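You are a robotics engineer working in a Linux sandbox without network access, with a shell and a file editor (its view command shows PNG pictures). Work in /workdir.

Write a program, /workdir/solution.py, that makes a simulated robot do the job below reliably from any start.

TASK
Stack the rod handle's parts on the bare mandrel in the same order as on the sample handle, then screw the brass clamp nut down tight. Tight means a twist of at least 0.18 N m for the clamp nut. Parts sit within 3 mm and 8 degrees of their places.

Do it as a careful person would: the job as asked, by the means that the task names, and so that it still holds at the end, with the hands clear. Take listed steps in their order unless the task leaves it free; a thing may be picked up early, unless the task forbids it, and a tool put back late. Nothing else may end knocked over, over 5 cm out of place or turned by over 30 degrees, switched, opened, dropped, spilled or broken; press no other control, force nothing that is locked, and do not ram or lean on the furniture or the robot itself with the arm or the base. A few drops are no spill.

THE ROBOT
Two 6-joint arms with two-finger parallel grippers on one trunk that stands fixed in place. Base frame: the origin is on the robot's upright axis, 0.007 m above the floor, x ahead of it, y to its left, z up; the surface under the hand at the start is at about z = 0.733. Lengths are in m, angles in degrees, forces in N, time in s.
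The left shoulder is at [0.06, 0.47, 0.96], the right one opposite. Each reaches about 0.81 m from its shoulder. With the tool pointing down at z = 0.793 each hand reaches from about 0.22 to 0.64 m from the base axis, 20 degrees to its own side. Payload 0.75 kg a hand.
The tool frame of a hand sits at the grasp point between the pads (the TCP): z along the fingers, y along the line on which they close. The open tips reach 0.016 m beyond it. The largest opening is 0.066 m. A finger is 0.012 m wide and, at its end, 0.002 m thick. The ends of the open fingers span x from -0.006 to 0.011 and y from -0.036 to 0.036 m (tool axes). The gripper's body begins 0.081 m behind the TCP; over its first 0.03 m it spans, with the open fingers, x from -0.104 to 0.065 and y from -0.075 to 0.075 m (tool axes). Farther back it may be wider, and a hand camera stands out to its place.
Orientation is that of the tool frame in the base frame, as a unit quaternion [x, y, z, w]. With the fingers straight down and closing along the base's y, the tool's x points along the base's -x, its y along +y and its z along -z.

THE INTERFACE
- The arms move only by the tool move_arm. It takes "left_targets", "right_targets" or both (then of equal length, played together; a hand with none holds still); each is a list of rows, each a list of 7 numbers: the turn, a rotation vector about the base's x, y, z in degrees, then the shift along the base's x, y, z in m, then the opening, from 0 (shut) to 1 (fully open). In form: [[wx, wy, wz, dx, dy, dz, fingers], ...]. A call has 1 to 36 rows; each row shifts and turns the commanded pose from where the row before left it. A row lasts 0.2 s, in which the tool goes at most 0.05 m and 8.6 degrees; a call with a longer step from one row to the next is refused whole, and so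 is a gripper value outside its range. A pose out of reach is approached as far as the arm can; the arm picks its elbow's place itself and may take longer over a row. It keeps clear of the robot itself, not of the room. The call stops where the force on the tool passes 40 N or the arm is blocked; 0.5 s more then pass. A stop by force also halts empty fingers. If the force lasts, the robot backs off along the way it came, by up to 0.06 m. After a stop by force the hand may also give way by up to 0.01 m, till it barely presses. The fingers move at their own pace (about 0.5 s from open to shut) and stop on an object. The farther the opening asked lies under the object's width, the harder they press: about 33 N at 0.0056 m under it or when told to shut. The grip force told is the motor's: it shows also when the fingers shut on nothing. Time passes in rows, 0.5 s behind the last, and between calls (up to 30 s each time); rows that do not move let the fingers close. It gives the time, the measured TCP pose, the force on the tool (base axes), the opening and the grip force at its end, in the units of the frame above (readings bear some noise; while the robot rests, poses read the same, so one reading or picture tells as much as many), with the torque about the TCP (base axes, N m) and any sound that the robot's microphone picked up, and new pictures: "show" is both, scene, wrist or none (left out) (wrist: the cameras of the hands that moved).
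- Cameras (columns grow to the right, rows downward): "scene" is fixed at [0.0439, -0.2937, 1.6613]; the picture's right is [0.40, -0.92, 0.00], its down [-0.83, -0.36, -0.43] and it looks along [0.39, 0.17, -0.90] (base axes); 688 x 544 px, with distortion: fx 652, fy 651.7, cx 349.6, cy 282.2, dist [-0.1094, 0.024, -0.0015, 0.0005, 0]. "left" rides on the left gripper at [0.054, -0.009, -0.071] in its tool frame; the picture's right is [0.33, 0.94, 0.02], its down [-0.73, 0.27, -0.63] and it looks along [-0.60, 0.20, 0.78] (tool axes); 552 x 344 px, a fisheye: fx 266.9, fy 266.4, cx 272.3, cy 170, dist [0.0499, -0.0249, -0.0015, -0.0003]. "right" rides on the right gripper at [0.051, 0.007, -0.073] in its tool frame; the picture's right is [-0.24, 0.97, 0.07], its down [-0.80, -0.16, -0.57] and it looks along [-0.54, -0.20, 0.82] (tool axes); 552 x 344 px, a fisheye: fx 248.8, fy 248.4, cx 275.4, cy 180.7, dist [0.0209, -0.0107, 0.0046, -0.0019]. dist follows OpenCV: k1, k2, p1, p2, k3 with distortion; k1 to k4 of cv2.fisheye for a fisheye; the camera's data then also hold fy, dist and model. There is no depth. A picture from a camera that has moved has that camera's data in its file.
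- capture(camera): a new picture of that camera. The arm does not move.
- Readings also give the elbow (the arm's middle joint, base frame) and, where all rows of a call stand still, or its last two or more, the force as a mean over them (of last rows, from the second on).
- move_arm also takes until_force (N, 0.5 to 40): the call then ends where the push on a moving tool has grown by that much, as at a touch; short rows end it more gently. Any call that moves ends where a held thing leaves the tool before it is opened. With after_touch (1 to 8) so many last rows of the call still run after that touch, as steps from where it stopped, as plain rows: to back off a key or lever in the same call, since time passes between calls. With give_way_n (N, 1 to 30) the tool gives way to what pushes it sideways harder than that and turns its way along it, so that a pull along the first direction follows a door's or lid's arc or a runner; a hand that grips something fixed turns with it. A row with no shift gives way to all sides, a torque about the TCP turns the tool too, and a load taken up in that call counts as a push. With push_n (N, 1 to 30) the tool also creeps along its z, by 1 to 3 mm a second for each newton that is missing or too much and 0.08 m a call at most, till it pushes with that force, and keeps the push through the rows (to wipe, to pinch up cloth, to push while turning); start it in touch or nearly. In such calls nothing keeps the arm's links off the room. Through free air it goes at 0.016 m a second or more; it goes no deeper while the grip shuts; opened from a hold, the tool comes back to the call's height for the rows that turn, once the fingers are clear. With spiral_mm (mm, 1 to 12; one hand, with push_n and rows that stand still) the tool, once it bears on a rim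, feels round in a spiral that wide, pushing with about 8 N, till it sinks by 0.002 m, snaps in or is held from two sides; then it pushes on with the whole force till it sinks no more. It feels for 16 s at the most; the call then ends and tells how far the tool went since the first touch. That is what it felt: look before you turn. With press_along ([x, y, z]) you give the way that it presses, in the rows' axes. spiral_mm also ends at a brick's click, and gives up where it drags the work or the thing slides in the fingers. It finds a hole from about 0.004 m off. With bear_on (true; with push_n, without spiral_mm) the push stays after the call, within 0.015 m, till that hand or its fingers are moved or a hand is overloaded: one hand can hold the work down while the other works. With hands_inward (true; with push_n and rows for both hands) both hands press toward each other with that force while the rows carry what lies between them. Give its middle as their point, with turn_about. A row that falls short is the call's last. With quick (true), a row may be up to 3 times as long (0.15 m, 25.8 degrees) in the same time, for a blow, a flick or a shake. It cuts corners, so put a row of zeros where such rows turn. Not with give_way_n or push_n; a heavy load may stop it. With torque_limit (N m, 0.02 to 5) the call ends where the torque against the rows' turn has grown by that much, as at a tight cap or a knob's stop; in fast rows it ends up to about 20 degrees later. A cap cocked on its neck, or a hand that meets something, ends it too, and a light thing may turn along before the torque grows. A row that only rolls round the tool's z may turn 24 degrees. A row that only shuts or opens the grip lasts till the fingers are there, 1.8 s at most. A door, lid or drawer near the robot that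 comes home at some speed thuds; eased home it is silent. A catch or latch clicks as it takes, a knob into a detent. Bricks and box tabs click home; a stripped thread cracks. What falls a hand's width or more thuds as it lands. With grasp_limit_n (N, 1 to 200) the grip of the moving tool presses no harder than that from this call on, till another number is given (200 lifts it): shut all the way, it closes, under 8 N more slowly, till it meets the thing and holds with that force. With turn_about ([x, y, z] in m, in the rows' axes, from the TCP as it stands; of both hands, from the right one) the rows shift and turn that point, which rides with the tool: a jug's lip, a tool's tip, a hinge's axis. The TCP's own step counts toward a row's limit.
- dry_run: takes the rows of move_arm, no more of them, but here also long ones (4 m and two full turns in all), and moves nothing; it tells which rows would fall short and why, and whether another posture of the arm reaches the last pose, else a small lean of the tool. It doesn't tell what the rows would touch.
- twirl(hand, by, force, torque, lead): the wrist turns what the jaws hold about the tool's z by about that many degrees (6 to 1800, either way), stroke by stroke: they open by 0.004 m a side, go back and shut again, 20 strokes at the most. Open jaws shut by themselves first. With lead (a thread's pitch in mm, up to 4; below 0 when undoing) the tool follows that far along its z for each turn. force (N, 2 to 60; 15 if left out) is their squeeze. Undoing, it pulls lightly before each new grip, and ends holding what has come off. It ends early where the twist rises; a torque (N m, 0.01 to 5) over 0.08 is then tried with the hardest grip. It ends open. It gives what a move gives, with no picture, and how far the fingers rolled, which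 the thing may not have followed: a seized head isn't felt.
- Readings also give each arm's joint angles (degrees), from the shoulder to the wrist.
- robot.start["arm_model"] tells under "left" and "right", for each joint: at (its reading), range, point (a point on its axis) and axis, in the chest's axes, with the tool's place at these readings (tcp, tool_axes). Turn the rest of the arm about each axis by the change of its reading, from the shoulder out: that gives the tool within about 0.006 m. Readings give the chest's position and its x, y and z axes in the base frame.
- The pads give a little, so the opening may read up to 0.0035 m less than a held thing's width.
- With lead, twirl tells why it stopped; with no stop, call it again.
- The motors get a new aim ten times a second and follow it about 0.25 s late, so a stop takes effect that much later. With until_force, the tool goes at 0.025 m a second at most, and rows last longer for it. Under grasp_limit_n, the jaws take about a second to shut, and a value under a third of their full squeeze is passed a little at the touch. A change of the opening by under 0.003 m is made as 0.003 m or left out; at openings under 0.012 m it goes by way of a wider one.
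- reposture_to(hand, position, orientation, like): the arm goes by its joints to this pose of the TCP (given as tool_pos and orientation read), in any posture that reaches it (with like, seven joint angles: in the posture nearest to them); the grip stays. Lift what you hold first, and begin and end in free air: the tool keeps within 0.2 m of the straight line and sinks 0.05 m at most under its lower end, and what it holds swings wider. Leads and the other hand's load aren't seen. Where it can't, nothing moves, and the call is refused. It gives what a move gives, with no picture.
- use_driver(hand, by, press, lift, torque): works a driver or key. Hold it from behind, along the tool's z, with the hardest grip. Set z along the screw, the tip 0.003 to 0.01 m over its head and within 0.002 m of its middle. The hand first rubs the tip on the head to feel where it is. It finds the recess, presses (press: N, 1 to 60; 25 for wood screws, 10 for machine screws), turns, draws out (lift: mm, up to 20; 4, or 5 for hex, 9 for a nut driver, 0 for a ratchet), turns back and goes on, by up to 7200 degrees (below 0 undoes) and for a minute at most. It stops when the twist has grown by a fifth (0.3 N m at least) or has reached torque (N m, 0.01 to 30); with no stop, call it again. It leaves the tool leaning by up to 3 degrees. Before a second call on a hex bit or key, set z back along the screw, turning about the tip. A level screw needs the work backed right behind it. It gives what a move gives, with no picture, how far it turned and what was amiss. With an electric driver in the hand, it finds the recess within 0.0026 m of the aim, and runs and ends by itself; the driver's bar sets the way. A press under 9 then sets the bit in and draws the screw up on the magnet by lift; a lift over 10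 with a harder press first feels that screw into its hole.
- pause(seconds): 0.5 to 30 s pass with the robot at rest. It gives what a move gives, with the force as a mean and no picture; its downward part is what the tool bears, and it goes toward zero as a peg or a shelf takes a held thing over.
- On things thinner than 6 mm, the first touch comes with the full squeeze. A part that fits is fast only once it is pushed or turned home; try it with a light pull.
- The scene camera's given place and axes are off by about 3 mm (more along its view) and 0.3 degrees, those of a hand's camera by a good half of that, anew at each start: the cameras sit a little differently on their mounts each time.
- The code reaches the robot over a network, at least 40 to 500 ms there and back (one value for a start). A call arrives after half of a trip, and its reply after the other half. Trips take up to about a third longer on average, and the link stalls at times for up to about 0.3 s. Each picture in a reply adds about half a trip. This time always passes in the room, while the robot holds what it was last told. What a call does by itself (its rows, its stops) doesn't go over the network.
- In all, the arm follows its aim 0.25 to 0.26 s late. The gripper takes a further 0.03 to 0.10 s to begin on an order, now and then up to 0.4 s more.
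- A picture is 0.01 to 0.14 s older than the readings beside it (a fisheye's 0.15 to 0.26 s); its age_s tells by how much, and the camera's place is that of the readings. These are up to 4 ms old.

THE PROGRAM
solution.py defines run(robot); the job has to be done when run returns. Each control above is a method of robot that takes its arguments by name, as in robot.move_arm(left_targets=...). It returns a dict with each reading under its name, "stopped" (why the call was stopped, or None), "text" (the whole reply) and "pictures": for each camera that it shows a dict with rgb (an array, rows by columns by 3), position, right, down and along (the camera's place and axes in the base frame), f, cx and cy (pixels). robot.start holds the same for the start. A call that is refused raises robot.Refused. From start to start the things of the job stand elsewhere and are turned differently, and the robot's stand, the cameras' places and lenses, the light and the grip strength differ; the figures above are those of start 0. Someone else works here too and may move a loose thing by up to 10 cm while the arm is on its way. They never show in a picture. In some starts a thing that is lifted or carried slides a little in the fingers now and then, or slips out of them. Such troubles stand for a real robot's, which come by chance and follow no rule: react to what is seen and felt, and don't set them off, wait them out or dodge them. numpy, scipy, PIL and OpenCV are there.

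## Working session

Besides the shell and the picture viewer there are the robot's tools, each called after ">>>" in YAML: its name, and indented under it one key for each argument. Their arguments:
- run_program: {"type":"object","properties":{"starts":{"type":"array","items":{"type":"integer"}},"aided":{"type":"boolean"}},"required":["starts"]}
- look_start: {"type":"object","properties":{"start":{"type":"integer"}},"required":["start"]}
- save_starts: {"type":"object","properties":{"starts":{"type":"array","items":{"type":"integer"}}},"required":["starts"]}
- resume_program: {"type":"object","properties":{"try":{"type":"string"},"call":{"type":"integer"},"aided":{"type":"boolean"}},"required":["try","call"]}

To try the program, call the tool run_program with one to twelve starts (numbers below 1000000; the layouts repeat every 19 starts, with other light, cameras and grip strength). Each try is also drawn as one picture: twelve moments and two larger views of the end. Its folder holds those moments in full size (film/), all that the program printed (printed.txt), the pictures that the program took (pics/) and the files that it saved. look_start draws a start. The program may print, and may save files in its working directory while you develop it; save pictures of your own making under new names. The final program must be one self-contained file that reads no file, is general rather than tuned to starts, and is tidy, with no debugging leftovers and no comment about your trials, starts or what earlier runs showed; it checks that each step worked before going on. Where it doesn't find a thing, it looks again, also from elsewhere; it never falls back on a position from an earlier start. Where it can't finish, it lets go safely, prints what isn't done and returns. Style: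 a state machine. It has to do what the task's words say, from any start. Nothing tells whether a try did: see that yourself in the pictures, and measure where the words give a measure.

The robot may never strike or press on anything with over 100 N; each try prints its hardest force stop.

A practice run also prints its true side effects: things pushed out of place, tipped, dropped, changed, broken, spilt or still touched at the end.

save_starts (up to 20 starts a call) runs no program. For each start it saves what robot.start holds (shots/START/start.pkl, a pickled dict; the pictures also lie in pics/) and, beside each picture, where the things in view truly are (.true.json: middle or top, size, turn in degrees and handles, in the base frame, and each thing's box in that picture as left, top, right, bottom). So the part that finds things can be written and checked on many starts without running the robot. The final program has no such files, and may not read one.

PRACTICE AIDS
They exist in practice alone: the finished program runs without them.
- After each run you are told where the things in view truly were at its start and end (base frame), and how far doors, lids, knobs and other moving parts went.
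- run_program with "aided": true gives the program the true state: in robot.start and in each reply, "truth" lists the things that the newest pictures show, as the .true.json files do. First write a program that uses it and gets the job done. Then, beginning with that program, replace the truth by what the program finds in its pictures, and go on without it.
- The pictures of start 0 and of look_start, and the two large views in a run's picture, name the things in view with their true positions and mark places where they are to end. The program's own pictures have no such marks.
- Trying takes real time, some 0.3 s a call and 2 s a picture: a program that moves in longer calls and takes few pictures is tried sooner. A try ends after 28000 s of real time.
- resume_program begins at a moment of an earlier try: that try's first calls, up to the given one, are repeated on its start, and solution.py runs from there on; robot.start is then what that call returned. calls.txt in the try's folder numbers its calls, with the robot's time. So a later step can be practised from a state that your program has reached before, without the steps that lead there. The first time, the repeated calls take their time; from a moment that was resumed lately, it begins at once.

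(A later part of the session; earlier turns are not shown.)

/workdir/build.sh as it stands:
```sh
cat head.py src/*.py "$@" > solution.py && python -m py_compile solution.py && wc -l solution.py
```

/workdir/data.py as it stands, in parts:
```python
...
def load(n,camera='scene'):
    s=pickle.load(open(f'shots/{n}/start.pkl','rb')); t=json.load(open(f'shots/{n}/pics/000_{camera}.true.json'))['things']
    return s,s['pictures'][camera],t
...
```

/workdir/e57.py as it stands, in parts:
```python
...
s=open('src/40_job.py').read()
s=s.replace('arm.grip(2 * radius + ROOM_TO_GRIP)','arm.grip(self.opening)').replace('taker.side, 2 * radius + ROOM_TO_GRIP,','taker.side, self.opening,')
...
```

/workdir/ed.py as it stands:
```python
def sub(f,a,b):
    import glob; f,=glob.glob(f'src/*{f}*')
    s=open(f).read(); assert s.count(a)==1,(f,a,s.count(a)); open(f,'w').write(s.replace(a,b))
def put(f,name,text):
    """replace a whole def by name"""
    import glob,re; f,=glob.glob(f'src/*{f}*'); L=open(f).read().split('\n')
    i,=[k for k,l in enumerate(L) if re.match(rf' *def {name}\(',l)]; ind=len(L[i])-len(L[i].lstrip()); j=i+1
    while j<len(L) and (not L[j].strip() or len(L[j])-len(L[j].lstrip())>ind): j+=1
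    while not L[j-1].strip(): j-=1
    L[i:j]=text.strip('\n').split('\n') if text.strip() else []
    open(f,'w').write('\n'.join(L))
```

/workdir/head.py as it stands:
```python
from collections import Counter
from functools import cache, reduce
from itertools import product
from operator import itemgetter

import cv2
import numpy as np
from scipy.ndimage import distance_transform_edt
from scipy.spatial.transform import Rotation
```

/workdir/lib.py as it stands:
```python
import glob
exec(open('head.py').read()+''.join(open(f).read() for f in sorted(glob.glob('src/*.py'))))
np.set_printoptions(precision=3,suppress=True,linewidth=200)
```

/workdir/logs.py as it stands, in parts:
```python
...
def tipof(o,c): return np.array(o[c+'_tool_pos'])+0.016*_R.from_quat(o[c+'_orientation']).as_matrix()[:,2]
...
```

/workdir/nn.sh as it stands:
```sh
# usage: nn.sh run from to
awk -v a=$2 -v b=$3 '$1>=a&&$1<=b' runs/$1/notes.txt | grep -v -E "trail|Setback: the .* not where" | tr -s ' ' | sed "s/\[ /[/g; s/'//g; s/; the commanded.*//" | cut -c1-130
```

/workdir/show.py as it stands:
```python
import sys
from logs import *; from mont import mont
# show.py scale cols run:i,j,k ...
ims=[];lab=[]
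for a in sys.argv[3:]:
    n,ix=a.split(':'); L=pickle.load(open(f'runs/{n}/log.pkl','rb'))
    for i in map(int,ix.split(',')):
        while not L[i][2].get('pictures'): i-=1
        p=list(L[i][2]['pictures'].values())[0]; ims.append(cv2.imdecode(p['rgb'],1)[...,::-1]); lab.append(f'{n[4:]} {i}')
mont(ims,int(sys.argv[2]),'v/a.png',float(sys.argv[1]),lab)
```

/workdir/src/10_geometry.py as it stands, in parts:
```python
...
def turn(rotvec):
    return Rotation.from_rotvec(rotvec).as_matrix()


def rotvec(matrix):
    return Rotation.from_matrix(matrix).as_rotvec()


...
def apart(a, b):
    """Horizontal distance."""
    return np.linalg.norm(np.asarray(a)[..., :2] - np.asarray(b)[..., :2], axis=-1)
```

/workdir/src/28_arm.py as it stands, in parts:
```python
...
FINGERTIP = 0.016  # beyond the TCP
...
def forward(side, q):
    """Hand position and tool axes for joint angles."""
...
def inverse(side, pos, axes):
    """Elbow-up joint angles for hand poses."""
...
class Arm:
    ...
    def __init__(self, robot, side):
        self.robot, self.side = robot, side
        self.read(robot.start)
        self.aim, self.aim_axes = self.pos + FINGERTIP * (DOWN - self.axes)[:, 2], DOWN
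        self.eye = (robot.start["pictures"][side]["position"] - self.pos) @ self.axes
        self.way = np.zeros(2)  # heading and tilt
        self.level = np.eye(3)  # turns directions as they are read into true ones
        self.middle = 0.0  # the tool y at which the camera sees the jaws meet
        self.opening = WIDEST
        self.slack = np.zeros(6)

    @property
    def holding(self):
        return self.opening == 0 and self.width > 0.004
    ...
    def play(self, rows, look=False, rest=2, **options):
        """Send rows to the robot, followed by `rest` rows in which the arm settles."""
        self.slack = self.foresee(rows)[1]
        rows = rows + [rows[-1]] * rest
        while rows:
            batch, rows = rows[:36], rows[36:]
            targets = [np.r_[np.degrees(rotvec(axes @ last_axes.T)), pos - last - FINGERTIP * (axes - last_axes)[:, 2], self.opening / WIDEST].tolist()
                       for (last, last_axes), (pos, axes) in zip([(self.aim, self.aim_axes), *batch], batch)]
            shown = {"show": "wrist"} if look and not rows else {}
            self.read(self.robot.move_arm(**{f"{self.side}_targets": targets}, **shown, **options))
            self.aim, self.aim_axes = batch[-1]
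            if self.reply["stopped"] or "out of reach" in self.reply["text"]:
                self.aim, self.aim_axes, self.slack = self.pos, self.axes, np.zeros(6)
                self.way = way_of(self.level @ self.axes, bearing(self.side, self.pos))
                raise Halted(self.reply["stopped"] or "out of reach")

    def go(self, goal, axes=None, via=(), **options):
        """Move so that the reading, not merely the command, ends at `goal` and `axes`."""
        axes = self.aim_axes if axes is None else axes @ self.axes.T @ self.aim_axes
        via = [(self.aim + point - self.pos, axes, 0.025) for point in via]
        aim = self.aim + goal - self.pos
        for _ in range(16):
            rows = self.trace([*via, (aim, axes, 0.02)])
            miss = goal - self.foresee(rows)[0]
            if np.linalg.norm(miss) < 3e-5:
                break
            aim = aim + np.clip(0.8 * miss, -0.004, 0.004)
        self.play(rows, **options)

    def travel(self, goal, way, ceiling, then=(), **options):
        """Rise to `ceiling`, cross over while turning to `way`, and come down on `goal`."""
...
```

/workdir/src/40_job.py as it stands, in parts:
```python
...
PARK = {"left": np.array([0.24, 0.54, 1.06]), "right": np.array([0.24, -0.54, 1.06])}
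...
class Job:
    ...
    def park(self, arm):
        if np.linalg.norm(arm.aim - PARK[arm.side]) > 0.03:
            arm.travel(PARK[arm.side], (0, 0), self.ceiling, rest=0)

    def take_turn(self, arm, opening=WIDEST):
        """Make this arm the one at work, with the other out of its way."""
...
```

```bash
cd /workdir; export OMP_NUM_THREADS=1; python - <<'E'
from lib import *; from logs import *
np.set_printoptions(precision=1,suppress=True,linewidth=250)
for run,i in (('042_start19',6),('041_start19',102)):
    L=pickle.load(open(f'runs/{run}/log.pkl','rb')); S=pickle.load(open(f'runs/{run}/snaps.pkl','rb')); a=[s for k,s in S.items() if k[0]==i][-1]['arms']['right']
    tcp,ax=a['aim']-FINGERTIP*a['aim_axes'][:,2],a['aim_axes']
    print(L[i+1][2]['stopped'],[l[:60] for l in L[i+1][2]['text'].split('\n') if not l.startswith(('left','right_'))])
    for c in range(i,i+6):
        o=L[c][2]
        for j,r in enumerate(np.array(L[c][1].get('right_targets',[])) if c>i else []):
            tcp=tcp+r[3:6]; ax=turn(np.radians(r[:3]))@ax
        p=tcp+FINGERTIP*ax[:,2]
        if 'right_orientation' in o: print(c,len(L[c][1].get('right_targets',[])),p*1000,(tipof(o,'right')-p)*1000,np.degrees(rotvec(Rotation.from_quat(o['right_orientation']).as_matrix()@ax.T)))
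E
```

```text
None ['time_s: 1288.7', 'right hand out of reach, approached as far as the arm can: r', "right joints allow a turn about the tool's z of: [150.0, -19", 'chest position: [-0.0001, 0.0001, 0.9601]', 'chest axes: [[1.0, 0.0, 0.0], [0.0, 1.0, 0.0], [0.0, 0.0, 1.']
6 7 [333.2 -87.8 765.9] [ 4.   6.8 23. ] [ 2.5 -0.7  0. ]
7 36 [ 339.   -78.5 1041.8] [ 1.   1.4 53.3] [ -8.9 -36.2 127.9]
8 1 [ 339.   -78.5 1041.8] [ 1.   1.4 53.3] [ -8.9 -36.2 127.9]
9 13 [ 243.8 -543.5 1006.3] [-1.5  3.5 57.8] [-23.9 -20.6 129.1]
11 22 [324.4 -82.3 812.4] [ 7.4  2.4 54.8] [ 24.4 -57.6 117.2]
None ['time_s: 1448.5', 'right hand out of reach, approached as far as the arm can: r', "right joints allow a turn about the tool's z of: [170.0, -17", 'chest position: [-0.0001, 0.0001, 0.9601]', 'chest axes: [[1.0, 0.0, 0.0], [0.0, 1.0, 0.0], [0.0, 0.0, 1.']
102 4 [295.   66.7 818.3] [  2.3   0.2 -14.4] [-1.  -0.5  0.3]
103 30 [ 310.  -200.   806.6] [ -5.2 242.4 265. ] [ 45.7  -9.1 -32.1]
104 19 [ 321.9 -436.1  549.3] [-15.5 229.4 285.8] [ 47.7  -7.7 -32.6]
105 5 [ 325.2 -426.6  506. ] [-17.2 224.  283.5] [ 47.   -7.5 -33. ]
106 2 [ 325.2 -426.6  504. ] [-17.2 224.7 284.1] [ 47.2  -7.6 -32.9]
107 2 [ 325.2 -426.6  502. ] [-17.1 224.4 283.5] [ 47.1  -7.4 -32.8]
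```

```bash
cd /workdir; export OMP_NUM_THREADS=1; python - <<'E'
from lib import *; from logs import *
np.set_printoptions(precision=1,suppress=True,linewidth=250)
for run in ('036_start19','042_start19','041_start19','036_start24'):
    S=pickle.load(open(f'runs/{run}/snaps.pkl','rb'))
    for side in ('right','left'):
        D=np.array([np.degrees(a['q']-inverse(side,a['aim'],a['aim_axes'])+a['slack']) for k,s in S.items() if k[1]=='choose' for a in [s['arms'][side]] if apart(a['aim'],PARK[side])<0.01])
        print(run,side,D[0],np.median(D,0),D.std(0),D[-1])
E
```

```text
036_start19 right [-0.5  0.1 -1.6  0.5  1.7 -0.7] [-0.1 -0.3 -1.7  0.5  1.6 -0.2] [0.9 0.4 0.3 0.2 0.3 0.9] [ 2.2 -0.8 -1.7  0.9  1.9  2.4]
036_start19 left [ 0.1  1.  -1.4 -0.4  1.5  0. ] [ 0.1  1.  -1.4 -0.4  1.5  0. ] [0.1 0.  0.2 0.1 0.2 0.1] [-0.1  0.9 -1.9 -0.5  1.8  0.2]
042_start19 right [ 1.7 -0.1 -4.3  0.5  2.7  1.3] [-0.6 -0.  -0.9  0.5  1.2 -0.5] [1.1 0.2 1.4 0.  0.7 0.9] [-1.2 -0.2 -0.6  0.5  1.  -0.8]
042_start19 left [-0.1  0.9 -1.9 -0.5  1.8  0.2] [-0.1  0.9 -1.8 -0.5  1.7  0.2] [0.2 0.3 0.1 0.  0.2 0.2] [ 0.   0.9 -1.8 -0.5  1.7  0.3]
041_start19 right [ 1.7 -0.1 -4.3  0.5  2.7  1.3] [-3.3 -0.6 -4.8  0.8  3.4 -3.6] [2.4 0.3 0.3 0.2 0.4 2.3] [-3.3 -0.8 -4.9  0.7  3.5 -3.6]
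041_start19 left [-0.1  0.9 -1.9 -0.5  1.8  0.2] [ 0.1  0.6 -1.3 -0.5  1.3  0.4] [0.1 0.4 0.3 0.  0.3 0.1] [ 0.2  0.3 -1.2 -0.5  1.3  0.6]
036_start24 right [-0.5 -0.4 -1.3  0.2  1.7 -0.5] [-0.1  0.1 -1.3  0.3  1.5 -0.2] [0.2 0.3 0.4 0.1 0.2 0.2] [-0.3  0.8 -1.8  0.4  1.5 -0.5]
036_start24 left [ 1.2  0.2 -2.2 -0.4  2.   1.4] [ 0.9 -0.  -2.2 -0.5  2.4  1.2] [0.5 0.3 0.3 0.1 0.3 0.4] [ 0.5 -0.1 -1.9 -0.6  2.3  0.7]
```

```bash
cd /workdir; export OMP_NUM_THREADS=1; cat > e61.py <<'E'
from ed import *
sub('job','''            arm.travel(PARK[arm.side], (0, 0), self.ceiling, rest=0)
''','''            arm.travel(PARK[arm.side], (0, 0), self.ceiling, rest=0)
            arm.regain_aim()
''')
sub('arm','''        self.slack = np.zeros(6)

    @property''','''        self.slack = np.zeros(6)
        self.lag, self.halted = None, False

    @property''')
sub('arm','''self.aim, self.aim_axes, self.slack = self.pos, self.axes, np.zeros(6)''','''self.aim, self.aim_axes, self.slack, self.halted = self.pos, self.axes, np.zeros(6), True''')
sub('arm','''    def go(self, goal''','''    def regain_aim(self):
        """In the parking place the joints always lag alike. After a halt, that tells where the commanded pose is."""
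        if self.halted and self.lag is not None:
            self.aim, self.aim_axes = forward(self.side, self.q + self.slack + self.lag)
        self.lag, self.halted = inverse(self.side, self.aim, self.aim_axes) - self.q - self.slack, False

    def go(self, goal''')
E
python e61.py; cp -r src src_bak11; sh build.sh dev.py exp.py; cat src/50_run.py dev.py
```

```text
1667 solution.py


def run(robot):
    job = Job(robot)
    state = job.survey
    while state and job.setbacks < PATIENCE + 4:
        try:
            state = state()
        except Exception as trouble:  # a failed step, a refused call or a picture that makes no sense
            print("Setback:", trouble)
            job.setbacks += 1
            state = job.recover
    job.report()
import pickle, time
np.set_printoptions(precision=1,suppress=True,linewidth=200)
class Rec:
    def __init__(s,robot):
        s.r=robot; s.start=robot.start; s.Refused=robot.Refused; s.log=[('start',{},robot.start)]; s.last=robot.start
    def __getattr__(s,name):
        def f(**k):
            o=getattr(s.r,name)(**k); s.log.append((name,k,o)); s.last=o; return o
        return f
    def save(s):
        out=[]
        for n,k,o in s.log:
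            o=dict(o); o['pictures']={c:{**p,'rgb':cv2.imencode('.jpg',np.asarray(p['rgb']),[cv2.IMWRITE_JPEG_QUALITY,97,cv2.IMWRITE_JPEG_SAMPLING_FACTOR,cv2.IMWRITE_JPEG_SAMPLING_FACTOR_444])[1]} for c,p in o.get('pictures',{}).items()}; out.append((n,k,o))
        pickle.dump(out,open('log.pkl','wb'))
def thing(o,name,k=0):
    t=o['truth']; t=t['things'] if isinstance(t,dict) else t
    return [x for x in t if x['name']==name][k]
def st(o,n='butt ring'):
    t=thing(o,n); m=thing(o,'mandrel stand')
    return f"   part {t['centre']} yaw {t['yaw']} tilt {t['tilt']} {t['foot_top_z']} stand {m['centre']} {m['yaw']} {m['tilt']}"
def extra(o): return [l for l in o['text'].split('\n') if not l.startswith(('left','right_','right joints','chest','time_s'))]
def note(*a,loud=False):
    s=f"{len(R.log)-1} "+' '.join(map(str,a))
    with open('notes.txt','a') as f: f.write(s+'\n')
    if loud: import builtins; builtins.print(s)
ORDER=['butt ring','blue ring','long cork','burl ring','red ring','reel seat','blue ring','short cork','burl ring','winding check',NUT]
```

>>> run_program:
  starts: [41,44,47,49,50,53,54,55]
  aided: true

```text
start 41: the program ran to its end; ended at 567 s after 155 calls; force stops 2, the hardest at 65 N; side effects: none; picture: runs/043_start41/film.png
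truly, at the start (base frame, m): mandrel stand middle [0.326, 0.091, 0.861], turned -179.0 degrees; butt ring middle [0.322, 0.218, 0.756], turned 141.0 degrees; trim ring middle [0.227, 0.274, 0.753], turned 33.0 degrees; long cork grip middle [0.401, -0.023, 0.771], turned 21.0 degrees; burl ring middle [0.299, -0.044, 0.755], turned 168.0 degrees; trim ring middle [0.332, 0.011, 0.753], turned 10.0 degrees; rod reel seat middle [0.357, -0.065, 0.777], turned -52.0 degrees; trim ring middle [0.229, 0.105, 0.753], turned 64.0 degrees; short cork grip middle [0.22, -0.026, 0.761], turned -19.0 degrees; burl ring middle [0.355, -0.178, 0.755], turned -120.0 degrees; winding check middle [0.241, 0.193, 0.754], turned 10.0 degrees; clamp nut middle [0.291, -0.097, 0.756], turned 14.0 degrees; lid middle [0.514, 0.112, 0.959], turned -112.0 degrees; sample rod handle middle [0.408, 0.226, 0.863], turned -102.0 degrees; water bottle middle [0.514, 0.112, 0.856], turned -112.0 degrees; soaking tub middle [0.508, -0.044, 0.79], turned -91.0 degrees
truly, at the end (base frame, m): mandrel stand middle [0.326, 0.091, 0.861], turned -179.0 degrees; butt ring middle [0.305, 0.302, 0.756], turned -63.0 degrees; trim ring middle [0.227, 0.274, 0.753], turned 33.0 degrees; long cork grip middle [0.401, -0.023, 0.771], turned 21.0 degrees; burl ring middle [0.299, -0.044, 0.755], turned 168.0 degrees; trim ring middle [0.332, 0.011, 0.753], turned 10.0 degrees; rod reel seat middle [0.357, -0.065, 0.777], turned -52.0 degrees; trim ring middle [0.229, 0.105, 0.753], turned 64.0 degrees; short cork grip middle [0.22, -0.026, 0.761], turned -19.0 degrees; burl ring middle [0.355, -0.178, 0.755], turned -120.0 degrees; winding check middle [0.241, 0.193, 0.754], turned 10.0 degrees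; clamp nut middle [0.291, -0.097, 0.756], turned 14.0 degrees; take-up spool middle [0.485, -0.562, 0.833], turned -21.0 degrees; motor shaft middle [0.502, -0.518, 0.833], turned to 0.0 degrees (shut 0.0, open 360.0); line guide middle [0.574, -0.531, 0.851], slid to -0.0013 (shut -0.05, open 0.036); sample rod handle middle [0.408, 0.226, 0.863], turned -102.0 degrees
truly, parts that move: power switch turns from -12 (shut) to 12 (open) degrees: 12 at the start, 12 to 12 on the way, 12 at the end; jog button slides from 0 (shut) to 4 (open) mm: -0 at the start, -0 to -0 on the way, -0 at the end; speed dial turns from 0 (shut) to 240 (open) degrees: 0 at the start, 0 to 0 on the way, 0 at the end; line guide slides from -50 (shut) to 36 (open) mm: 0 at the start, -1.3 to 0 on the way, -1.3 at the end; motor shaft turns from 0 (shut) to 360 (open) degrees: -0 at the start, -0 to -0 on the way, 0 at the end; drag knob turns from 0 (shut) to 240 (open) degrees: 120 at the start, 120 to 120 on the way, 120 at the end; reset button slides from 0 (shut) to 3 (open) mm: -0 at the start, -0 to -0 on the way, -0 at the end; run switch turns from -22 (shut) to 22 (open) degrees: -22 at the start, -22 to -22 on the way, -22 at the end
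53 Setback: the butt ring is not where it was
59 Setback: the butt ring is not where it was
64 Setback: the butt ring is not where it was
72 Setback: the butt ring is not where it was
79 Setback: the butt ring is not where it was
91 Setback: the butt ring is not in sight
95 Setback: the butt ring is not where it was
101 Setback: stopped in row 6 (right hand): the force on the tool passed its limit 
107 Setback: stopped in row 6 (right hand): the force on the tool passed its limit 
112 Setback: the butt ring is not where it was
118 Setback: the butt ring is not where it was
123 Setback: the butt ring is not where it was
130 Setback: the butt ring cannot be reached safely
141 Setback: the butt ring is not where it was
146 Setback: the butt ring is not where it was
152 Setback: the butt ring is not where it was
155 Not done: still to be put on the mandrel: butt ring, blue ring, blue ring, red ring, burl ring, burl ring, long 
155 Not done: the nut is not tight.

start 44: the program ran to its end; ended at 1504 s after 821 calls; force stops 0; side effects: none; picture: runs/043_start44/film.png
truly, at the start (base frame, m): mandrel stand middle [0.497, 0.237, 0.86], turned -103.0 degrees; butt ring middle [0.539, -0.016, 0.748], turned 143.0 degrees; trim ring middle [0.295, 0.267, 0.745], turned 57.0 degrees; long cork grip middle [0.451, -0.119, 0.764], turned 69.0 degrees; burl ring middle [0.434, -0.03, 0.747], turned 48.0 degrees; trim ring middle [0.405, 0.132, 0.745], turned 48.0 degrees; rod reel seat middle [0.466, 0.059, 0.77], turned 98.0 degrees; trim ring middle [0.421, 0.045, 0.745], turned -150.0 degrees; short cork grip middle [0.351, 0.052, 0.753], turned -101.0 degrees; burl ring middle [0.361, 0.19, 0.747], turned -52.0 degrees; winding check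 middle [0.37, -0.118, 0.746], turned 112.0 degrees; clamp nut middle [0.352, -0.062, 0.748], turned -129.0 degrees; lid middle [0.552, 0.132, 0.951], turned -83.0 degrees; sample rod handle middle [0.379, 0.277, 0.861], turned -77.0 degrees; water bottle middle [0.552, 0.132, 0.847], turned -83.0 degrees; spooler plug middle [0.653, 0.27, 0.803], turned -84.0 degrees
truly, at the end (base frame, m): mandrel stand middle [0.498, 0.238, 0.86], turned -107.0 degrees; butt ring middle [0.498, 0.238, 0.769], turned -140.0 degrees; trim ring middle [0.498, 0.238, 0.913], turned 146.0 degrees; long cork grip middle [0.498, 0.238, 0.807], turned 148.0 degrees; burl ring middle [0.498, 0.238, 0.949], turned -31.0 degrees; trim ring middle [0.498, 0.238, 0.847], turned 92.0 degrees; rod reel seat middle [0.498, 0.238, 0.88], turned -148.0 degrees; trim ring middle [0.498, 0.238, 0.78], turned -31.0 degrees; short cork grip middle [0.498, 0.238, 0.93], turned -142.0 degrees; burl ring middle [0.498, 0.238, 0.837], turned 169.0 degrees; winding check middle [0.498, 0.238, 0.96], turned 28.0 degrees; clamp nut middle [0.498, 0.238, 0.972], turned 78.0 degrees; sample rod handle middle [0.379, 0.277, 0.861], turned -77.0 degrees
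84 Setback: the butt ring is not where it was
222 Setback: the long cork is not where it was
228 Setback: the long cork is not where it was
819 tighten [0.0, 0.16, 0.11, 0.13, 0.18, 0.22, 0.25, 0.29, 0.35] -17.2
821 Done: the handle is stacked and the nut is tight.

start 47: the program ran to its end; ended at 1591 s after 709 calls; force stops 0; side effects: none; picture: runs/043_start47/film.png
truly, at the start (base frame, m): mandrel stand middle [0.335, 0.164, 0.865], turned 124.0 degrees; butt ring middle [0.494, 0.084, 0.753], turned -103.0 degrees; trim ring middle [0.37, -0.043, 0.75], turned 23.0 degrees; long cork grip middle [0.487, 0.04, 0.769], turned 65.0 degrees; burl ring middle [0.452, 0.127, 0.752], turned -7.0 degrees; trim ring middle [0.477, -0.022, 0.75], turned -3.0 degrees; rod reel seat middle [0.396, -0.132, 0.775], turned -150.0 degrees; trim ring middle [0.325, 0.009, 0.75], turned 67.0 degrees; short cork grip middle [0.519, 0.159, 0.758], turned -17.0 degrees; burl ring middle [0.531, -0.089, 0.752], turned -4.0 degrees; winding check middle [0.359, -0.162, 0.751], turned 16.0 degrees; clamp nut middle [0.434, -0.078, 0.753], turned 162.0 degrees; lid middle [0.575, 0.104, 0.956], turned -124.0 degrees; sample rod handle middle [0.481, 0.246, 0.867], turned -82.0 degrees; water bottle middle [0.575, 0.104, 0.852], turned -124.0 degrees; soaking tub middle [0.636, -0.058, 0.781], turned -89.0 degrees
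truly, at the end (base frame, m): mandrel stand middle [0.335, 0.164, 0.865], turned 124.0 degrees; butt ring middle [0.335, 0.164, 0.774], turned 116.0 degrees; trim ring middle [0.335, 0.163, 0.919], turned -40.0 degrees; long cork grip middle [0.335, 0.164, 0.813], turned 132.0 degrees; burl ring middle [0.335, 0.164, 0.842], turned -51.0 degrees; trim ring middle [0.336, 0.163, 0.852], turned 47.0 degrees; rod reel seat middle [0.335, 0.163, 0.886], turned 179.0 degrees; trim ring middle [0.336, 0.163, 0.785], turned 42.0 degrees; short cork grip middle [0.519, 0.159, 0.758], turned -17.0 degrees; burl ring middle [0.531, -0.089, 0.752], turned -4.0 degrees; winding check middle [0.359, -0.162, 0.751], turned 16.0 degrees; clamp nut middle [0.434, -0.078, 0.753], turned 162.0 degrees
truly, parts that move: power switch turns from -12 (shut) to 12 (open) degrees: 12 at the start, 12 to 12 on the way, 12 at the end; jog button slides from 0 (shut) to 4 (open) mm: -0 at the start, -0 to -0 on the way, -0 at the end; motor shaft turns from 0 (shut) to 360 (open) degrees: -0 at the start, -0 to -0 on the way, -0 at the end; speed dial turns from 0 (shut) to 240 (open) degrees: 0 at the start, 0 to 0 on the way, 0 at the end
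527 Setback: the short cork is not in sight
539 Setback: the short cork is not in sight
551 Setback: the short cork is not in sight
563 Setback: the short cork is not in sight
575 Setback: the short cork is not in sight
587 Setback: the short cork is not in sight
599 Setback: the short cork is not in sight
611 Setback: the short cork is not in sight
623 Setback: the short cork is not in sight
635 Setback: the short cork is not in sight
647 Setback: the short cork is not in sight
659 Setback: the short cork is not in sight
671 Setback: the short cork is not in sight
683 Setback: the short cork is not in sight
695 Setback: the short cork is not in sight
707 Setback: the short cork is not in sight
709 Not done: still to be put on the mandrel: burl ring, short cork, winding check, clamp nut
709 Not done: the nut is not tight.

start 49: the program ran to its end; ended at 2722 s after 1621 calls; force stops 0; side effects: none; picture: runs/043_start49/film.png
truly, at the start (base frame, m): mandrel stand middle [0.446, 0.065, 0.864], turned -96.0 degrees; butt ring middle [0.39, 0.204, 0.752], turned 166.0 degrees; trim ring middle [0.44, -0.179, 0.749], turned 172.0 degrees; long cork grip middle [0.356, 0.045, 0.768], turned -6.0 degrees; burl ring middle [0.339, -0.021, 0.751], turned -75.0 degrees; trim ring middle [0.363, -0.192, 0.749], turned 168.0 degrees; rod reel seat middle [0.386, -0.08, 0.774], turned 43.0 degrees; trim ring middle [0.304, -0.073, 0.749], turned -147.0 degrees; short cork grip middle [0.347, 0.093, 0.758], turned -15.0 degrees; burl ring middle [0.292, -0.039, 0.751], turned -72.0 degrees; winding check middle [0.333, -0.154, 0.75], turned 69.0 degrees; clamp nut middle [0.481, -0.063, 0.752], turned 89.0 degrees; lid middle [0.545,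 0.03, 0.955], turned -116.0 degrees; water bottle middle [0.545, 0.03, 0.851], turned -116.0 degrees; sample rod handle middle [0.507, 0.171, 0.865], turned -79.0 degrees; soaking tub middle [0.599, -0.113, 0.784], turned -94.0 degrees
truly, at the end (base frame, m): mandrel stand middle [0.447, 0.064, 0.864], turned -96.0 degrees; butt ring middle [0.446, 0.064, 0.773], turned -166.0 degrees; trim ring middle [0.447, 0.064, 0.784], turned 8.0 degrees; long cork grip middle [0.446, 0.064, 0.811], turned -28.0 degrees; burl ring middle [0.447, 0.064, 0.841], turned -18.0 degrees; trim ring middle [0.447, 0.064, 0.85], turned -111.0 degrees; rod reel seat middle [0.447, 0.064, 0.883], turned 47.0 degrees; trim ring middle [0.446, 0.065, 0.917], turned -129.0 degrees; short cork grip middle [0.446, 0.065, 0.933], turned 116.0 degrees; burl ring middle [0.446, 0.064, 0.952], turned 74.0 degrees; winding check middle [0.447, 0.064, 0.963], turned -137.0 degrees; clamp nut middle [0.387, -0.045, 0.752], turned -18.0 degrees; take-up spool middle [0.543, -0.628, 0.829], turned -24.0 degrees; motor shaft middle [0.563, -0.586, 0.829], turned to -0.0 degrees (shut 0.0, open 360.0)
truly, parts that move: power switch turns from -12 (shut) to 12 (open) degrees: 12 at the start, 12 to 12 on the way, 12 at the end; jog button slides from 0 (shut) to 4 (open) mm: -0 at the start, -0 to -0 on the way, -0 at the end; motor shaft turns from 0 (shut) to 360 (open) degrees: -0 at the start, -0 to -0 on the way, -0 at the end
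421 Setback: the short cork is not where it was
469 Setback: the stand is not where it was
519 Setback: the stand is not where it was
653 Setback: the burl ring does not go on
691 Setback: the stand is not where it was
730 Setback: the stand is not where it was
767 Setback: the stand is not where it was
895 Setback: the burl ring does not go on
1107 Setback: the stand is not where it was
1315 Setback: the stand is not where it was
1356 Setback: the stand is not where it was
1394 Setback: the stand is not where it was
1436 Setback: the stand is not where it was
1473 Setback: the stand is not where it was
1537 Setback: the stand is not where it was
1594 Setback: the stand is not where it was
1621 Not done: still to be put on the mandrel: clamp nut
1621 Not done: the nut is not tight.

start 50: the program ran to its end; ended at 1975 s after 1124 calls; force stops 0; side effects: none; picture: runs/043_start50/film.png
truly, at the start (base frame, m): mandrel stand middle [0.371, 0.054, 0.848], turned -99.0 degrees; butt ring middle [0.437, -0.16, 0.738], turned 91.0 degrees; trim ring middle [0.286, 0.102, 0.735], turned 51.0 degrees; long cork grip middle [0.359, -0.196, 0.755], turned 61.0 degrees; burl ring middle [0.367, -0.143, 0.737], turned -86.0 degrees; trim ring middle [0.341, 0.226, 0.735], turned -28.0 degrees; rod reel seat middle [0.417, -0.208, 0.76], turned -5.0 degrees; trim ring middle [0.458, -0.087, 0.735], turned -144.0 degrees; short cork grip middle [0.445, 0.194, 0.744], turned -88.0 degrees; burl ring middle [0.346, 0.159, 0.737], turned -75.0 degrees; winding check middle [0.312, -0.09, 0.736], turned 30.0 degrees; clamp nut middle [0.381, -0.089, 0.739], turned -28.0 degrees; lid middle [0.615, 0.04, 0.942], turned -72.0 degrees; sample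 rod handle middle [0.532, 0.16, 0.849], turned -122.0 degrees; water bottle middle [0.615, 0.04, 0.838], turned -72.0 degrees; spooler plug middle [0.629, 0.122, 0.793], turned -95.0 degrees
truly, at the end (base frame, m): mandrel stand middle [0.38, 0.055, 0.848], turned -115.0 degrees; butt ring middle [0.379, 0.054, 0.759], turned 112.0 degrees; trim ring middle [0.38, 0.055, 0.77], turned 156.0 degrees; long cork grip middle [0.379, 0.054, 0.797], turned -104.0 degrees; burl ring middle [0.38, 0.054, 0.935], turned -45.0 degrees; trim ring middle [0.38, 0.054, 0.835], turned -17.0 degrees; rod reel seat middle [0.38, 0.054, 0.868], turned -44.0 degrees; trim ring middle [0.38, 0.054, 0.901], turned -29.0 degrees; short cork grip middle [0.38, 0.054, 0.917], turned 7.0 degrees; burl ring middle [0.379, 0.054, 0.826], turned 166.0 degrees; winding check middle [0.38, 0.054, 0.946], turned 121.0 degrees; clamp nut middle [0.38, 0.055, 0.958], turned 66.0 degrees; take-up spool middle [0.535, -0.641, 0.816], turned -25.0 degrees; motor shaft middle [0.555, -0.598, 0.816], turned to -0.0 degrees (shut 0.0, open 360.0)
truly, parts that move: power switch turns from -12 (shut) to 12 (open) degrees: 12 at the start, 12 to 12 on the way, 12 at the end; speed dial turns from 0 (shut) to 240 (open) degrees: 0 at the start, 0 to 0 on the way, 0 at the end; jog button slides from 0 (shut) to 4 (open) mm: -0 at the start, -0 to -0 on the way, -0 at the end; motor shaft turns from 0 (shut) to 360 (open) degrees: -0 at the start, -0 to -0 on the way, -0 at the end
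99 Setback: the butt ring sits askew in the fingers
358 Setback: the burl ring sits askew in the fingers
589 Setback: the blue ring is not where it was
850 Setback: the winding check sits askew in the fingers
1122 tighten [0.0, 0.09, 0.16, 0.17, 0.17, 0.22, 0.22, 0.27, 0.25, 0.27, 0.3] -17.7
1124 Done: the handle is stacked and the nut is tight.

start 53: the program ran to its end; ended at 1162 s after 641 calls; force stops 0; side effects: none; picture: runs/043_start53/film.png
truly, at the start (base frame, m): mandrel stand middle [0.295, -0.025, 0.852], turned 104.0 degrees; butt ring middle [0.339, -0.3, 0.744], turned 17.0 degrees; trim ring middle [0.217, 0.001, 0.741], turned 170.0 degrees; long cork grip middle [0.223, -0.086, 0.76], turned 59.0 degrees; burl ring middle [0.381, -0.167, 0.743], turned 91.0 degrees; trim ring middle [0.381, -0.025, 0.741], turned 77.0 degrees; rod reel seat middle [0.284, -0.172, 0.766], turned 111.0 degrees; trim ring middle [0.323, -0.241, 0.741], turned -166.0 degrees; short cork grip middle [0.322, 0.155, 0.75], turned -121.0 degrees; burl ring middle [0.284, 0.081, 0.743], turned -83.0 degrees; winding check middle [0.438, 0.048, 0.742], turned -78.0 degrees; clamp nut middle [0.355, -0.089, 0.745], turned 158.0 degrees; lid middle [0.505, -0.045, 0.947], turned -114.0 degrees; sample rod handle middle [0.386, 0.111, 0.854], turned -94.0 degrees; soaking tub middle [0.492, -0.183, 0.776], turned -94.0 degrees; water bottle middle [0.505, -0.045, 0.844], turned -114.0 degrees
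truly, at the end (base frame, m): mandrel stand middle [0.297, -0.028, 0.852], turned 99.0 degrees; butt ring middle [0.297, -0.028, 0.765], turned -24.0 degrees; trim ring middle [0.297, -0.028, 0.904], turned 42.0 degrees; long cork grip middle [0.297, -0.028, 0.802], turned -89.0 degrees; burl ring middle [0.297, -0.028, 0.83], turned 136.0 degrees; trim ring middle [0.297, -0.028, 0.84], turned 92.0 degrees; rod reel seat middle [0.297, -0.028, 0.872], turned 99.0 degrees; trim ring middle [0.297, -0.028, 0.775], turned -139.0 degrees; short cork grip middle [0.297, -0.028, 0.92], turned 160.0 degrees; burl ring middle [0.297, -0.028, 0.938], turned 90.0 degrees; winding check middle [0.297, -0.028, 0.949], turned -1.0 degrees; clamp nut middle [0.297, -0.028, 0.961], turned -98.0 degrees; motor shaft middle [0.462, -0.656, 0.821], turned to -0.0 degrees (shut 0.0, open 360.0); take-up spool middle [0.443, -0.699, 0.821], turned -24.0 degrees; jog button middle [0.509, -0.512, 0.813], slid to -0.0 (shut 0.0, open 0.004); speed dial middle [0.541, -0.522, 0.838], turned to 0.0 degrees (shut 0.0, open 240.0)
truly, parts that move: jog button slides from 0 (shut) to 4 (open) mm: -0 at the start, -0 to -0 on the way, -0 at the end; line guide slides from -50 (shut) to 36 (open) mm: 0 at the start, 0 to 0 on the way, 0 at the end; drag knob turns from 0 (shut) to 240 (open) degrees: 120 at the start, 120 to 120 on the way, 120 at the end; power switch turns from -12 (shut) to 12 (open) degrees: 12 at the start, 12 to 12 on the way, 12 at the end; speed dial turns from 0 (shut) to 240 (open) degrees: 0 at the start, 0 to 0 on the way, 0 at the end; motor shaft turns from 0 (shut) to 360 (open) degrees: -0 at the start, -0 to -0 on the way, -0 at the end
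639 tighten [0.0, 0.13, 0.16, 0.16, 0.19, 0.14, 0.3, 0.32, 0.3] -13.6
641 Done: the handle is stacked and the nut is tight.

start 54: the program ran to its end; ended at 1800 s after 1014 calls; force stops 0; side effects: none; picture: runs/043_start54/film.png
truly, at the start (base frame, m): mandrel stand middle [0.402, 0.064, 0.85], turned 85.0 degrees; butt ring middle [0.269, -0.092, 0.737], turned -86.0 degrees; trim ring middle [0.294, 0.08, 0.734], turned -100.0 degrees; long cork grip middle [0.389, -0.055, 0.754], turned 115.0 degrees; burl ring middle [0.237, -0.131, 0.736], turned -174.0 degrees; trim ring middle [0.248, 0.05, 0.734], turned 156.0 degrees; rod reel seat middle [0.375, -0.172, 0.76], turned 75.0 degrees; trim ring middle [0.242, -0.204, 0.734], turned -121.0 degrees; short cork grip middle [0.274, 0.166, 0.743], turned 171.0 degrees; burl ring middle [0.36, 0.221, 0.736], turned -115.0 degrees; winding check middle [0.296, -0.008, 0.735], turned -44.0 degrees; clamp nut middle [0.313, -0.136, 0.738], turned 36.0 degrees; lid middle [0.469, -0.029, 0.94], turned -88.0 degrees; sample rod handle middle [0.468, 0.153, 0.851], turned -100.0 degrees; water bottle middle [0.469, -0.029, 0.837], turned -88.0 degrees; spooler plug middle [0.581, 0.093, 0.792], turned -96.0 degrees
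truly, at the end (base frame, m): mandrel stand middle [0.4, 0.066, 0.85], turned 79.0 degrees; butt ring middle [0.4, 0.066, 0.759], turned -110.0 degrees; trim ring middle [0.4, 0.066, 0.77], turned 158.0 degrees; long cork grip middle [0.4, 0.066, 0.797], turned -163.0 degrees; burl ring middle [0.4, 0.066, 0.939], turned 19.0 degrees; trim ring middle [0.4, 0.066, 0.837], turned -120.0 degrees; rod reel seat middle [0.4, 0.066, 0.87], turned 78.0 degrees; trim ring middle [0.4, 0.066, 0.903], turned 126.0 degrees; short cork grip middle [0.4, 0.066, 0.92], turned 73.0 degrees; burl ring middle [0.4, 0.066, 0.827], turned 159.0 degrees; winding check middle [0.4, 0.066, 0.95], turned 6.0 degrees; clamp nut middle [0.4, 0.066, 0.962], turned -12.0 degrees; take-up spool middle [0.462, -0.667, 0.814], turned -27.0 degrees; motor shaft middle [0.483, -0.625, 0.814], turned to -0.0 degrees (shut 0.0, open 360.0); power switch middle [0.537, -0.485, 0.833], turned to 12.0 degrees (shut -12.0, open 12.0); jog button middle [0.538, -0.484, 0.806], slid to -0.0 (shut 0.0, open 0.004)
truly, parts that move: motor shaft turns from 0 (shut) to 360 (open) degrees: -0 at the start, -0 to -0 on the way, -0 at the end; power switch turns from -12 (shut) to 12 (open) degrees: 12 at the start, 12 to 12 on the way, 12 at the end; jog button slides from 0 (shut) to 4 (open) mm: -0 at the start, -0 to -0 on the way, -0 at the end
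100 Setback: the stand is not where it was
179 Setback: the stand is not where it was
342 Setback: the long cork is not where it was
1012 tighten [0.0, 0.17, 0.2, 0.21, 0.21, 0.28, 0.34] -12.2
1014 Done: the handle is stacked and the nut is tight.

start 55: the program ran to its end; ended at 2075 s after 1203 calls; force stops 0; side effects: none; picture: runs/043_start55/film.png
truly, at the start (base frame, m): mandrel stand middle [0.45, -0.062, 0.853], turned -11.0 degrees; butt ring middle [0.264, -0.241, 0.747], turned 17.0 degrees; trim ring middle [0.385, 0.153, 0.744], turned -124.0 degrees; long cork grip middle [0.337, -0.201, 0.763], turned -30.0 degrees; burl ring middle [0.415, -0.294, 0.746], turned -147.0 degrees; trim ring middle [0.279, -0.133, 0.744], turned 10.0 degrees; rod reel seat middle [0.411, -0.18, 0.768], turned -21.0 degrees; trim ring middle [0.317, -0.021, 0.744], turned 135.0 degrees; short cork grip middle [0.364, 0.063, 0.753], turned 72.0 degrees; burl ring middle [0.265, 0.026, 0.746], turned -37.0 degrees; winding check middle [0.439, -0.239, 0.745], turned 74.0 degrees; clamp nut middle [0.31, -0.081, 0.748], turned 48.0 degrees; sample rod handle middle [0.478, 0.125, 0.854], turned -77.0 degrees; lid middle [0.589, -0.014, 0.951], turned -84.0 degrees; power switch middle [0.63, -0.506, 0.843], turned to 12.0 degrees (shut -12.0, open 12.0); jog button middle [0.63, -0.505, 0.817], slid to -0.0 (shut 0.0, open 0.004)
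truly, at the end (base frame, m): mandrel stand middle [0.451, -0.052, 0.853], turned -97.0 degrees; butt ring middle [0.451, -0.053, 0.767], turned 31.0 degrees; trim ring middle [0.45, -0.052, 0.904], turned 77.0 degrees; long cork grip middle [0.45, -0.052, 0.804], turned -87.0 degrees; burl ring middle [0.45, -0.052, 0.831], turned 159.0 degrees; trim ring middle [0.45, -0.053, 0.841], turned -176.0 degrees; rod reel seat middle [0.45, -0.052, 0.872], turned -124.0 degrees; trim ring middle [0.451, -0.052, 0.778], turned 29.0 degrees; short cork grip middle [0.45, -0.052, 0.919], turned -49.0 degrees; burl ring middle [0.45, -0.052, 0.937], turned 139.0 degrees; winding check middle [0.45, -0.052, 0.947], turned 3.0 degrees; clamp nut middle [0.451, -0.052, 0.959], turned 132.0 degrees
truly, parts that move: power switch turns from -12 (shut) to 12 (open) degrees: 12 at the start, 12 to 12 on the way, 12 at the end; jog button slides from 0 (shut) to 4 (open) mm: -0 at the start, -0 to -0 on the way, -0 at the end; speed dial turns from 0 (shut) to 240 (open) degrees: 0 at the start, 0 to 0 on the way, 0 at the end; run switch turns from -22 (shut) to 22 (open) degrees: -22 at the start, -22 to -22 on the way, -22 at the end
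105 Setback: the butt ring does not go on
390 Setback: the blue ring was not caught
841 Setback: stopped in row 13 (right hand): the held thing left the tool; the comm
951 Setback: stopped in row 12 (right hand): the held thing left the tool; the comm
1058 tighten [0.0, 0.19, 0.26, 0.23, 0.28, 0.29, 0.28, 0.28, 0.25, 0.15, 0.2, 0.24, 0.35, 0.34, 0.29, 0.3, 0.24] -15.4
1101 tighten [0.0, 0.21, 0.23, 0.13, 0.16, 0.23, 0.25, 0.23, 0.28, 0.28, 0.19, 0.23, 0.23, 0.22, 0.32, 0.24, 0.36] -14.7
1161 tighten [0.0, 0.35, 0.25, 0.21, 0.24, 0.15, 0.13, 0.14, 0.26, 0.38, 0.28, 0.25, 0.2, 0.18, 0.15, 0.28, 0.31] -14.3
1201 tighten [0.0, 0.28, 0.35, 0.09, 0.38, 0.32, 0.3, 0.27, 0.19, 0.17, 0.15, 0.19, 0.24, 0.25, 0.3, 0.23, 0.19] -14.2
1203 Done: the handle is stacked and the nut is tight.
```

```bash
cd /workdir; export OMP_NUM_THREADS=1; sh nn.sh 043_start41 1 108 | sed -E 's/(lies.*\] [0-9.]+) \[.*/\1/' | cut -c1-100 | grep -v -E "^[0-9]+ (off|search|sample|rehearse)"| head -48; python show.py 0.8 3 043_start41:52,53,59,64,101,99 2>&1 | tail -1
```

```text
13 tip [328.8 85.5 965.6] scale 0.945 table 0.737 [-1.9 3.7 0. ] [-55. 0.] [0.6 -1.7 -4.6 1.3 -2.2 -
23 butt ring left [338.4 240.6] [-75. 10.] 0.002 0.013
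24 part [-22.1 -26.1 -122.5] dz 5 [0.4 2.6] 0.99 0.95
24 kinds {butt: 0.92, reel: 0.29}
25 part [3.9 -7.8 -38.7] dz 5 [-0.6 3.8] 0.94 0.96
25 kinds {butt: 0.92}
31 touch True 7.0 [1.4 0.7 0.3] 0.86
39 touch True 0.5 [0.4 -5.6 -6.4] 0.88
40 held [-4.3 -1.1 11. ] [-0.6 4.4] 0.92 0.0253
41 put down [310. 300.] [80. 7.] 7
52 butt ring right [379.4 -46.2] [41. 0.] 0.025 0.032
53 part [-24.8 -17.1 -90.8] dz 31 [-0.9 -0.3] 0.62 0.73
53 part [-24.9 -17.1 -90.5] dz 32 [-0.7 -0.3] 0.65 0.74
53 part [-0.5 -2.5 -158.9] dz -37 [-0. 0.] 0.18 0.06
57 butt ring right [421.1 -21.6] [-3. 10.] -0.009 -0.002
58 part [-17.2 -2.3 -98. ] dz 24 [-4.3 2.2] 0.86 0.0
58 kinds {long: 0.37, shor: 0.28}
59 part [-0.3 0.3 -22.4] dz 39 [-2.3 -0.4] 0.75 0.0
63 butt ring left [518.6 175.7] [81. -30.] -0.038 -0.002
64 part [20.6 -38.5 -106.9] dz -10 [0. 0.1] 0.25 0.22
64 part [-0.6 -22.9 -110.5] dz -14 [0.1 -0.1] 0.19 0.24
64 part [-25.3 -31. -101.5] dz -5 [-0.1 0.3] 0.33 0.25
64 part [-19. 35.8 -122.3] dz -26 [-0.2 -0.5] 0.32 0.27
64 part [18.7 35.2 -145.3] dz -49 [-0.7 0.3] 0.34 0.19
64 part [44.4 34.1 -120.2] dz -23 [-0.2 -0. ] 0.3 0.09
64 part [-0.7 1.2 -64.9] dz 32 [0. -0.2] 0.26 0.03
71 butt ring left [530.2 272.5] [-41. 0.] 0.013 0.033
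72 part [2. -12.9 -134. ] dz -7 [0. 0.1] 0.25 0.05
72 part [-45.2 24.3 3.5] dz 131 [-0. 0.] 0.25 0.1
72 part [-39.9 15.8 -35. ] dz 92 [-0. 0.] 0.15 0.16
72 part [-30.6 -3. -102.9] dz 25 [0.1 0. ] 0.3 0.22
72 part [-4.6 -0.9 -85.9] dz 42 [-0.1 -0.1] 0.28 0.03
78 butt ring left [490.4 268. ] [-1. 0.] 0.003 0.024
79 part [9.5 -4.5 -116.5] dz 12 [0.2 0.1] 0.36 0.22
79 part [10. -4.6 -118.1] dz 10 [0.2 0.1] 0.33 0.21
79 part [2.7 5.8 -96.2] dz 32 [0. -0.1] 0.2 0.17
79 part [12. 16.5 -118.4] dz 10 [0.1 -0.1] 0.21 0.16
79 part [12.9 23.5 -119.1] dz 9 [0.1 -0. ] 0.23 0.2
79 part [-10. -35.6 -138.2] dz -10 [0. -0.] 0.26 0.16
79 part [13.3 -5.8 -149. ] dz -21 [0.1 0.2] 0.24 0.14
91 Setback: the butt ring is not in sight
94 fallen [522. -110. 737.] 0.04
94 butt ring left [565.8 163.9] [71. -30.] -0.046 -0.005
95 lies [-33.8 -37.7 -85.1] 10 [89.9 43.6 -3.6] 0.51
99 fallen [494. -202. 737.] 0.01
99 butt ring right [548. -580.] [-13. 0.] 0.03 0.037
100 lies [2.1 34.5 -126.8] 0 [38.3 92.3 -3.6] 0.54
101 Setback: stopped in row 6 (right hand): the force on the tool passed its limit at 65 N (the read
```

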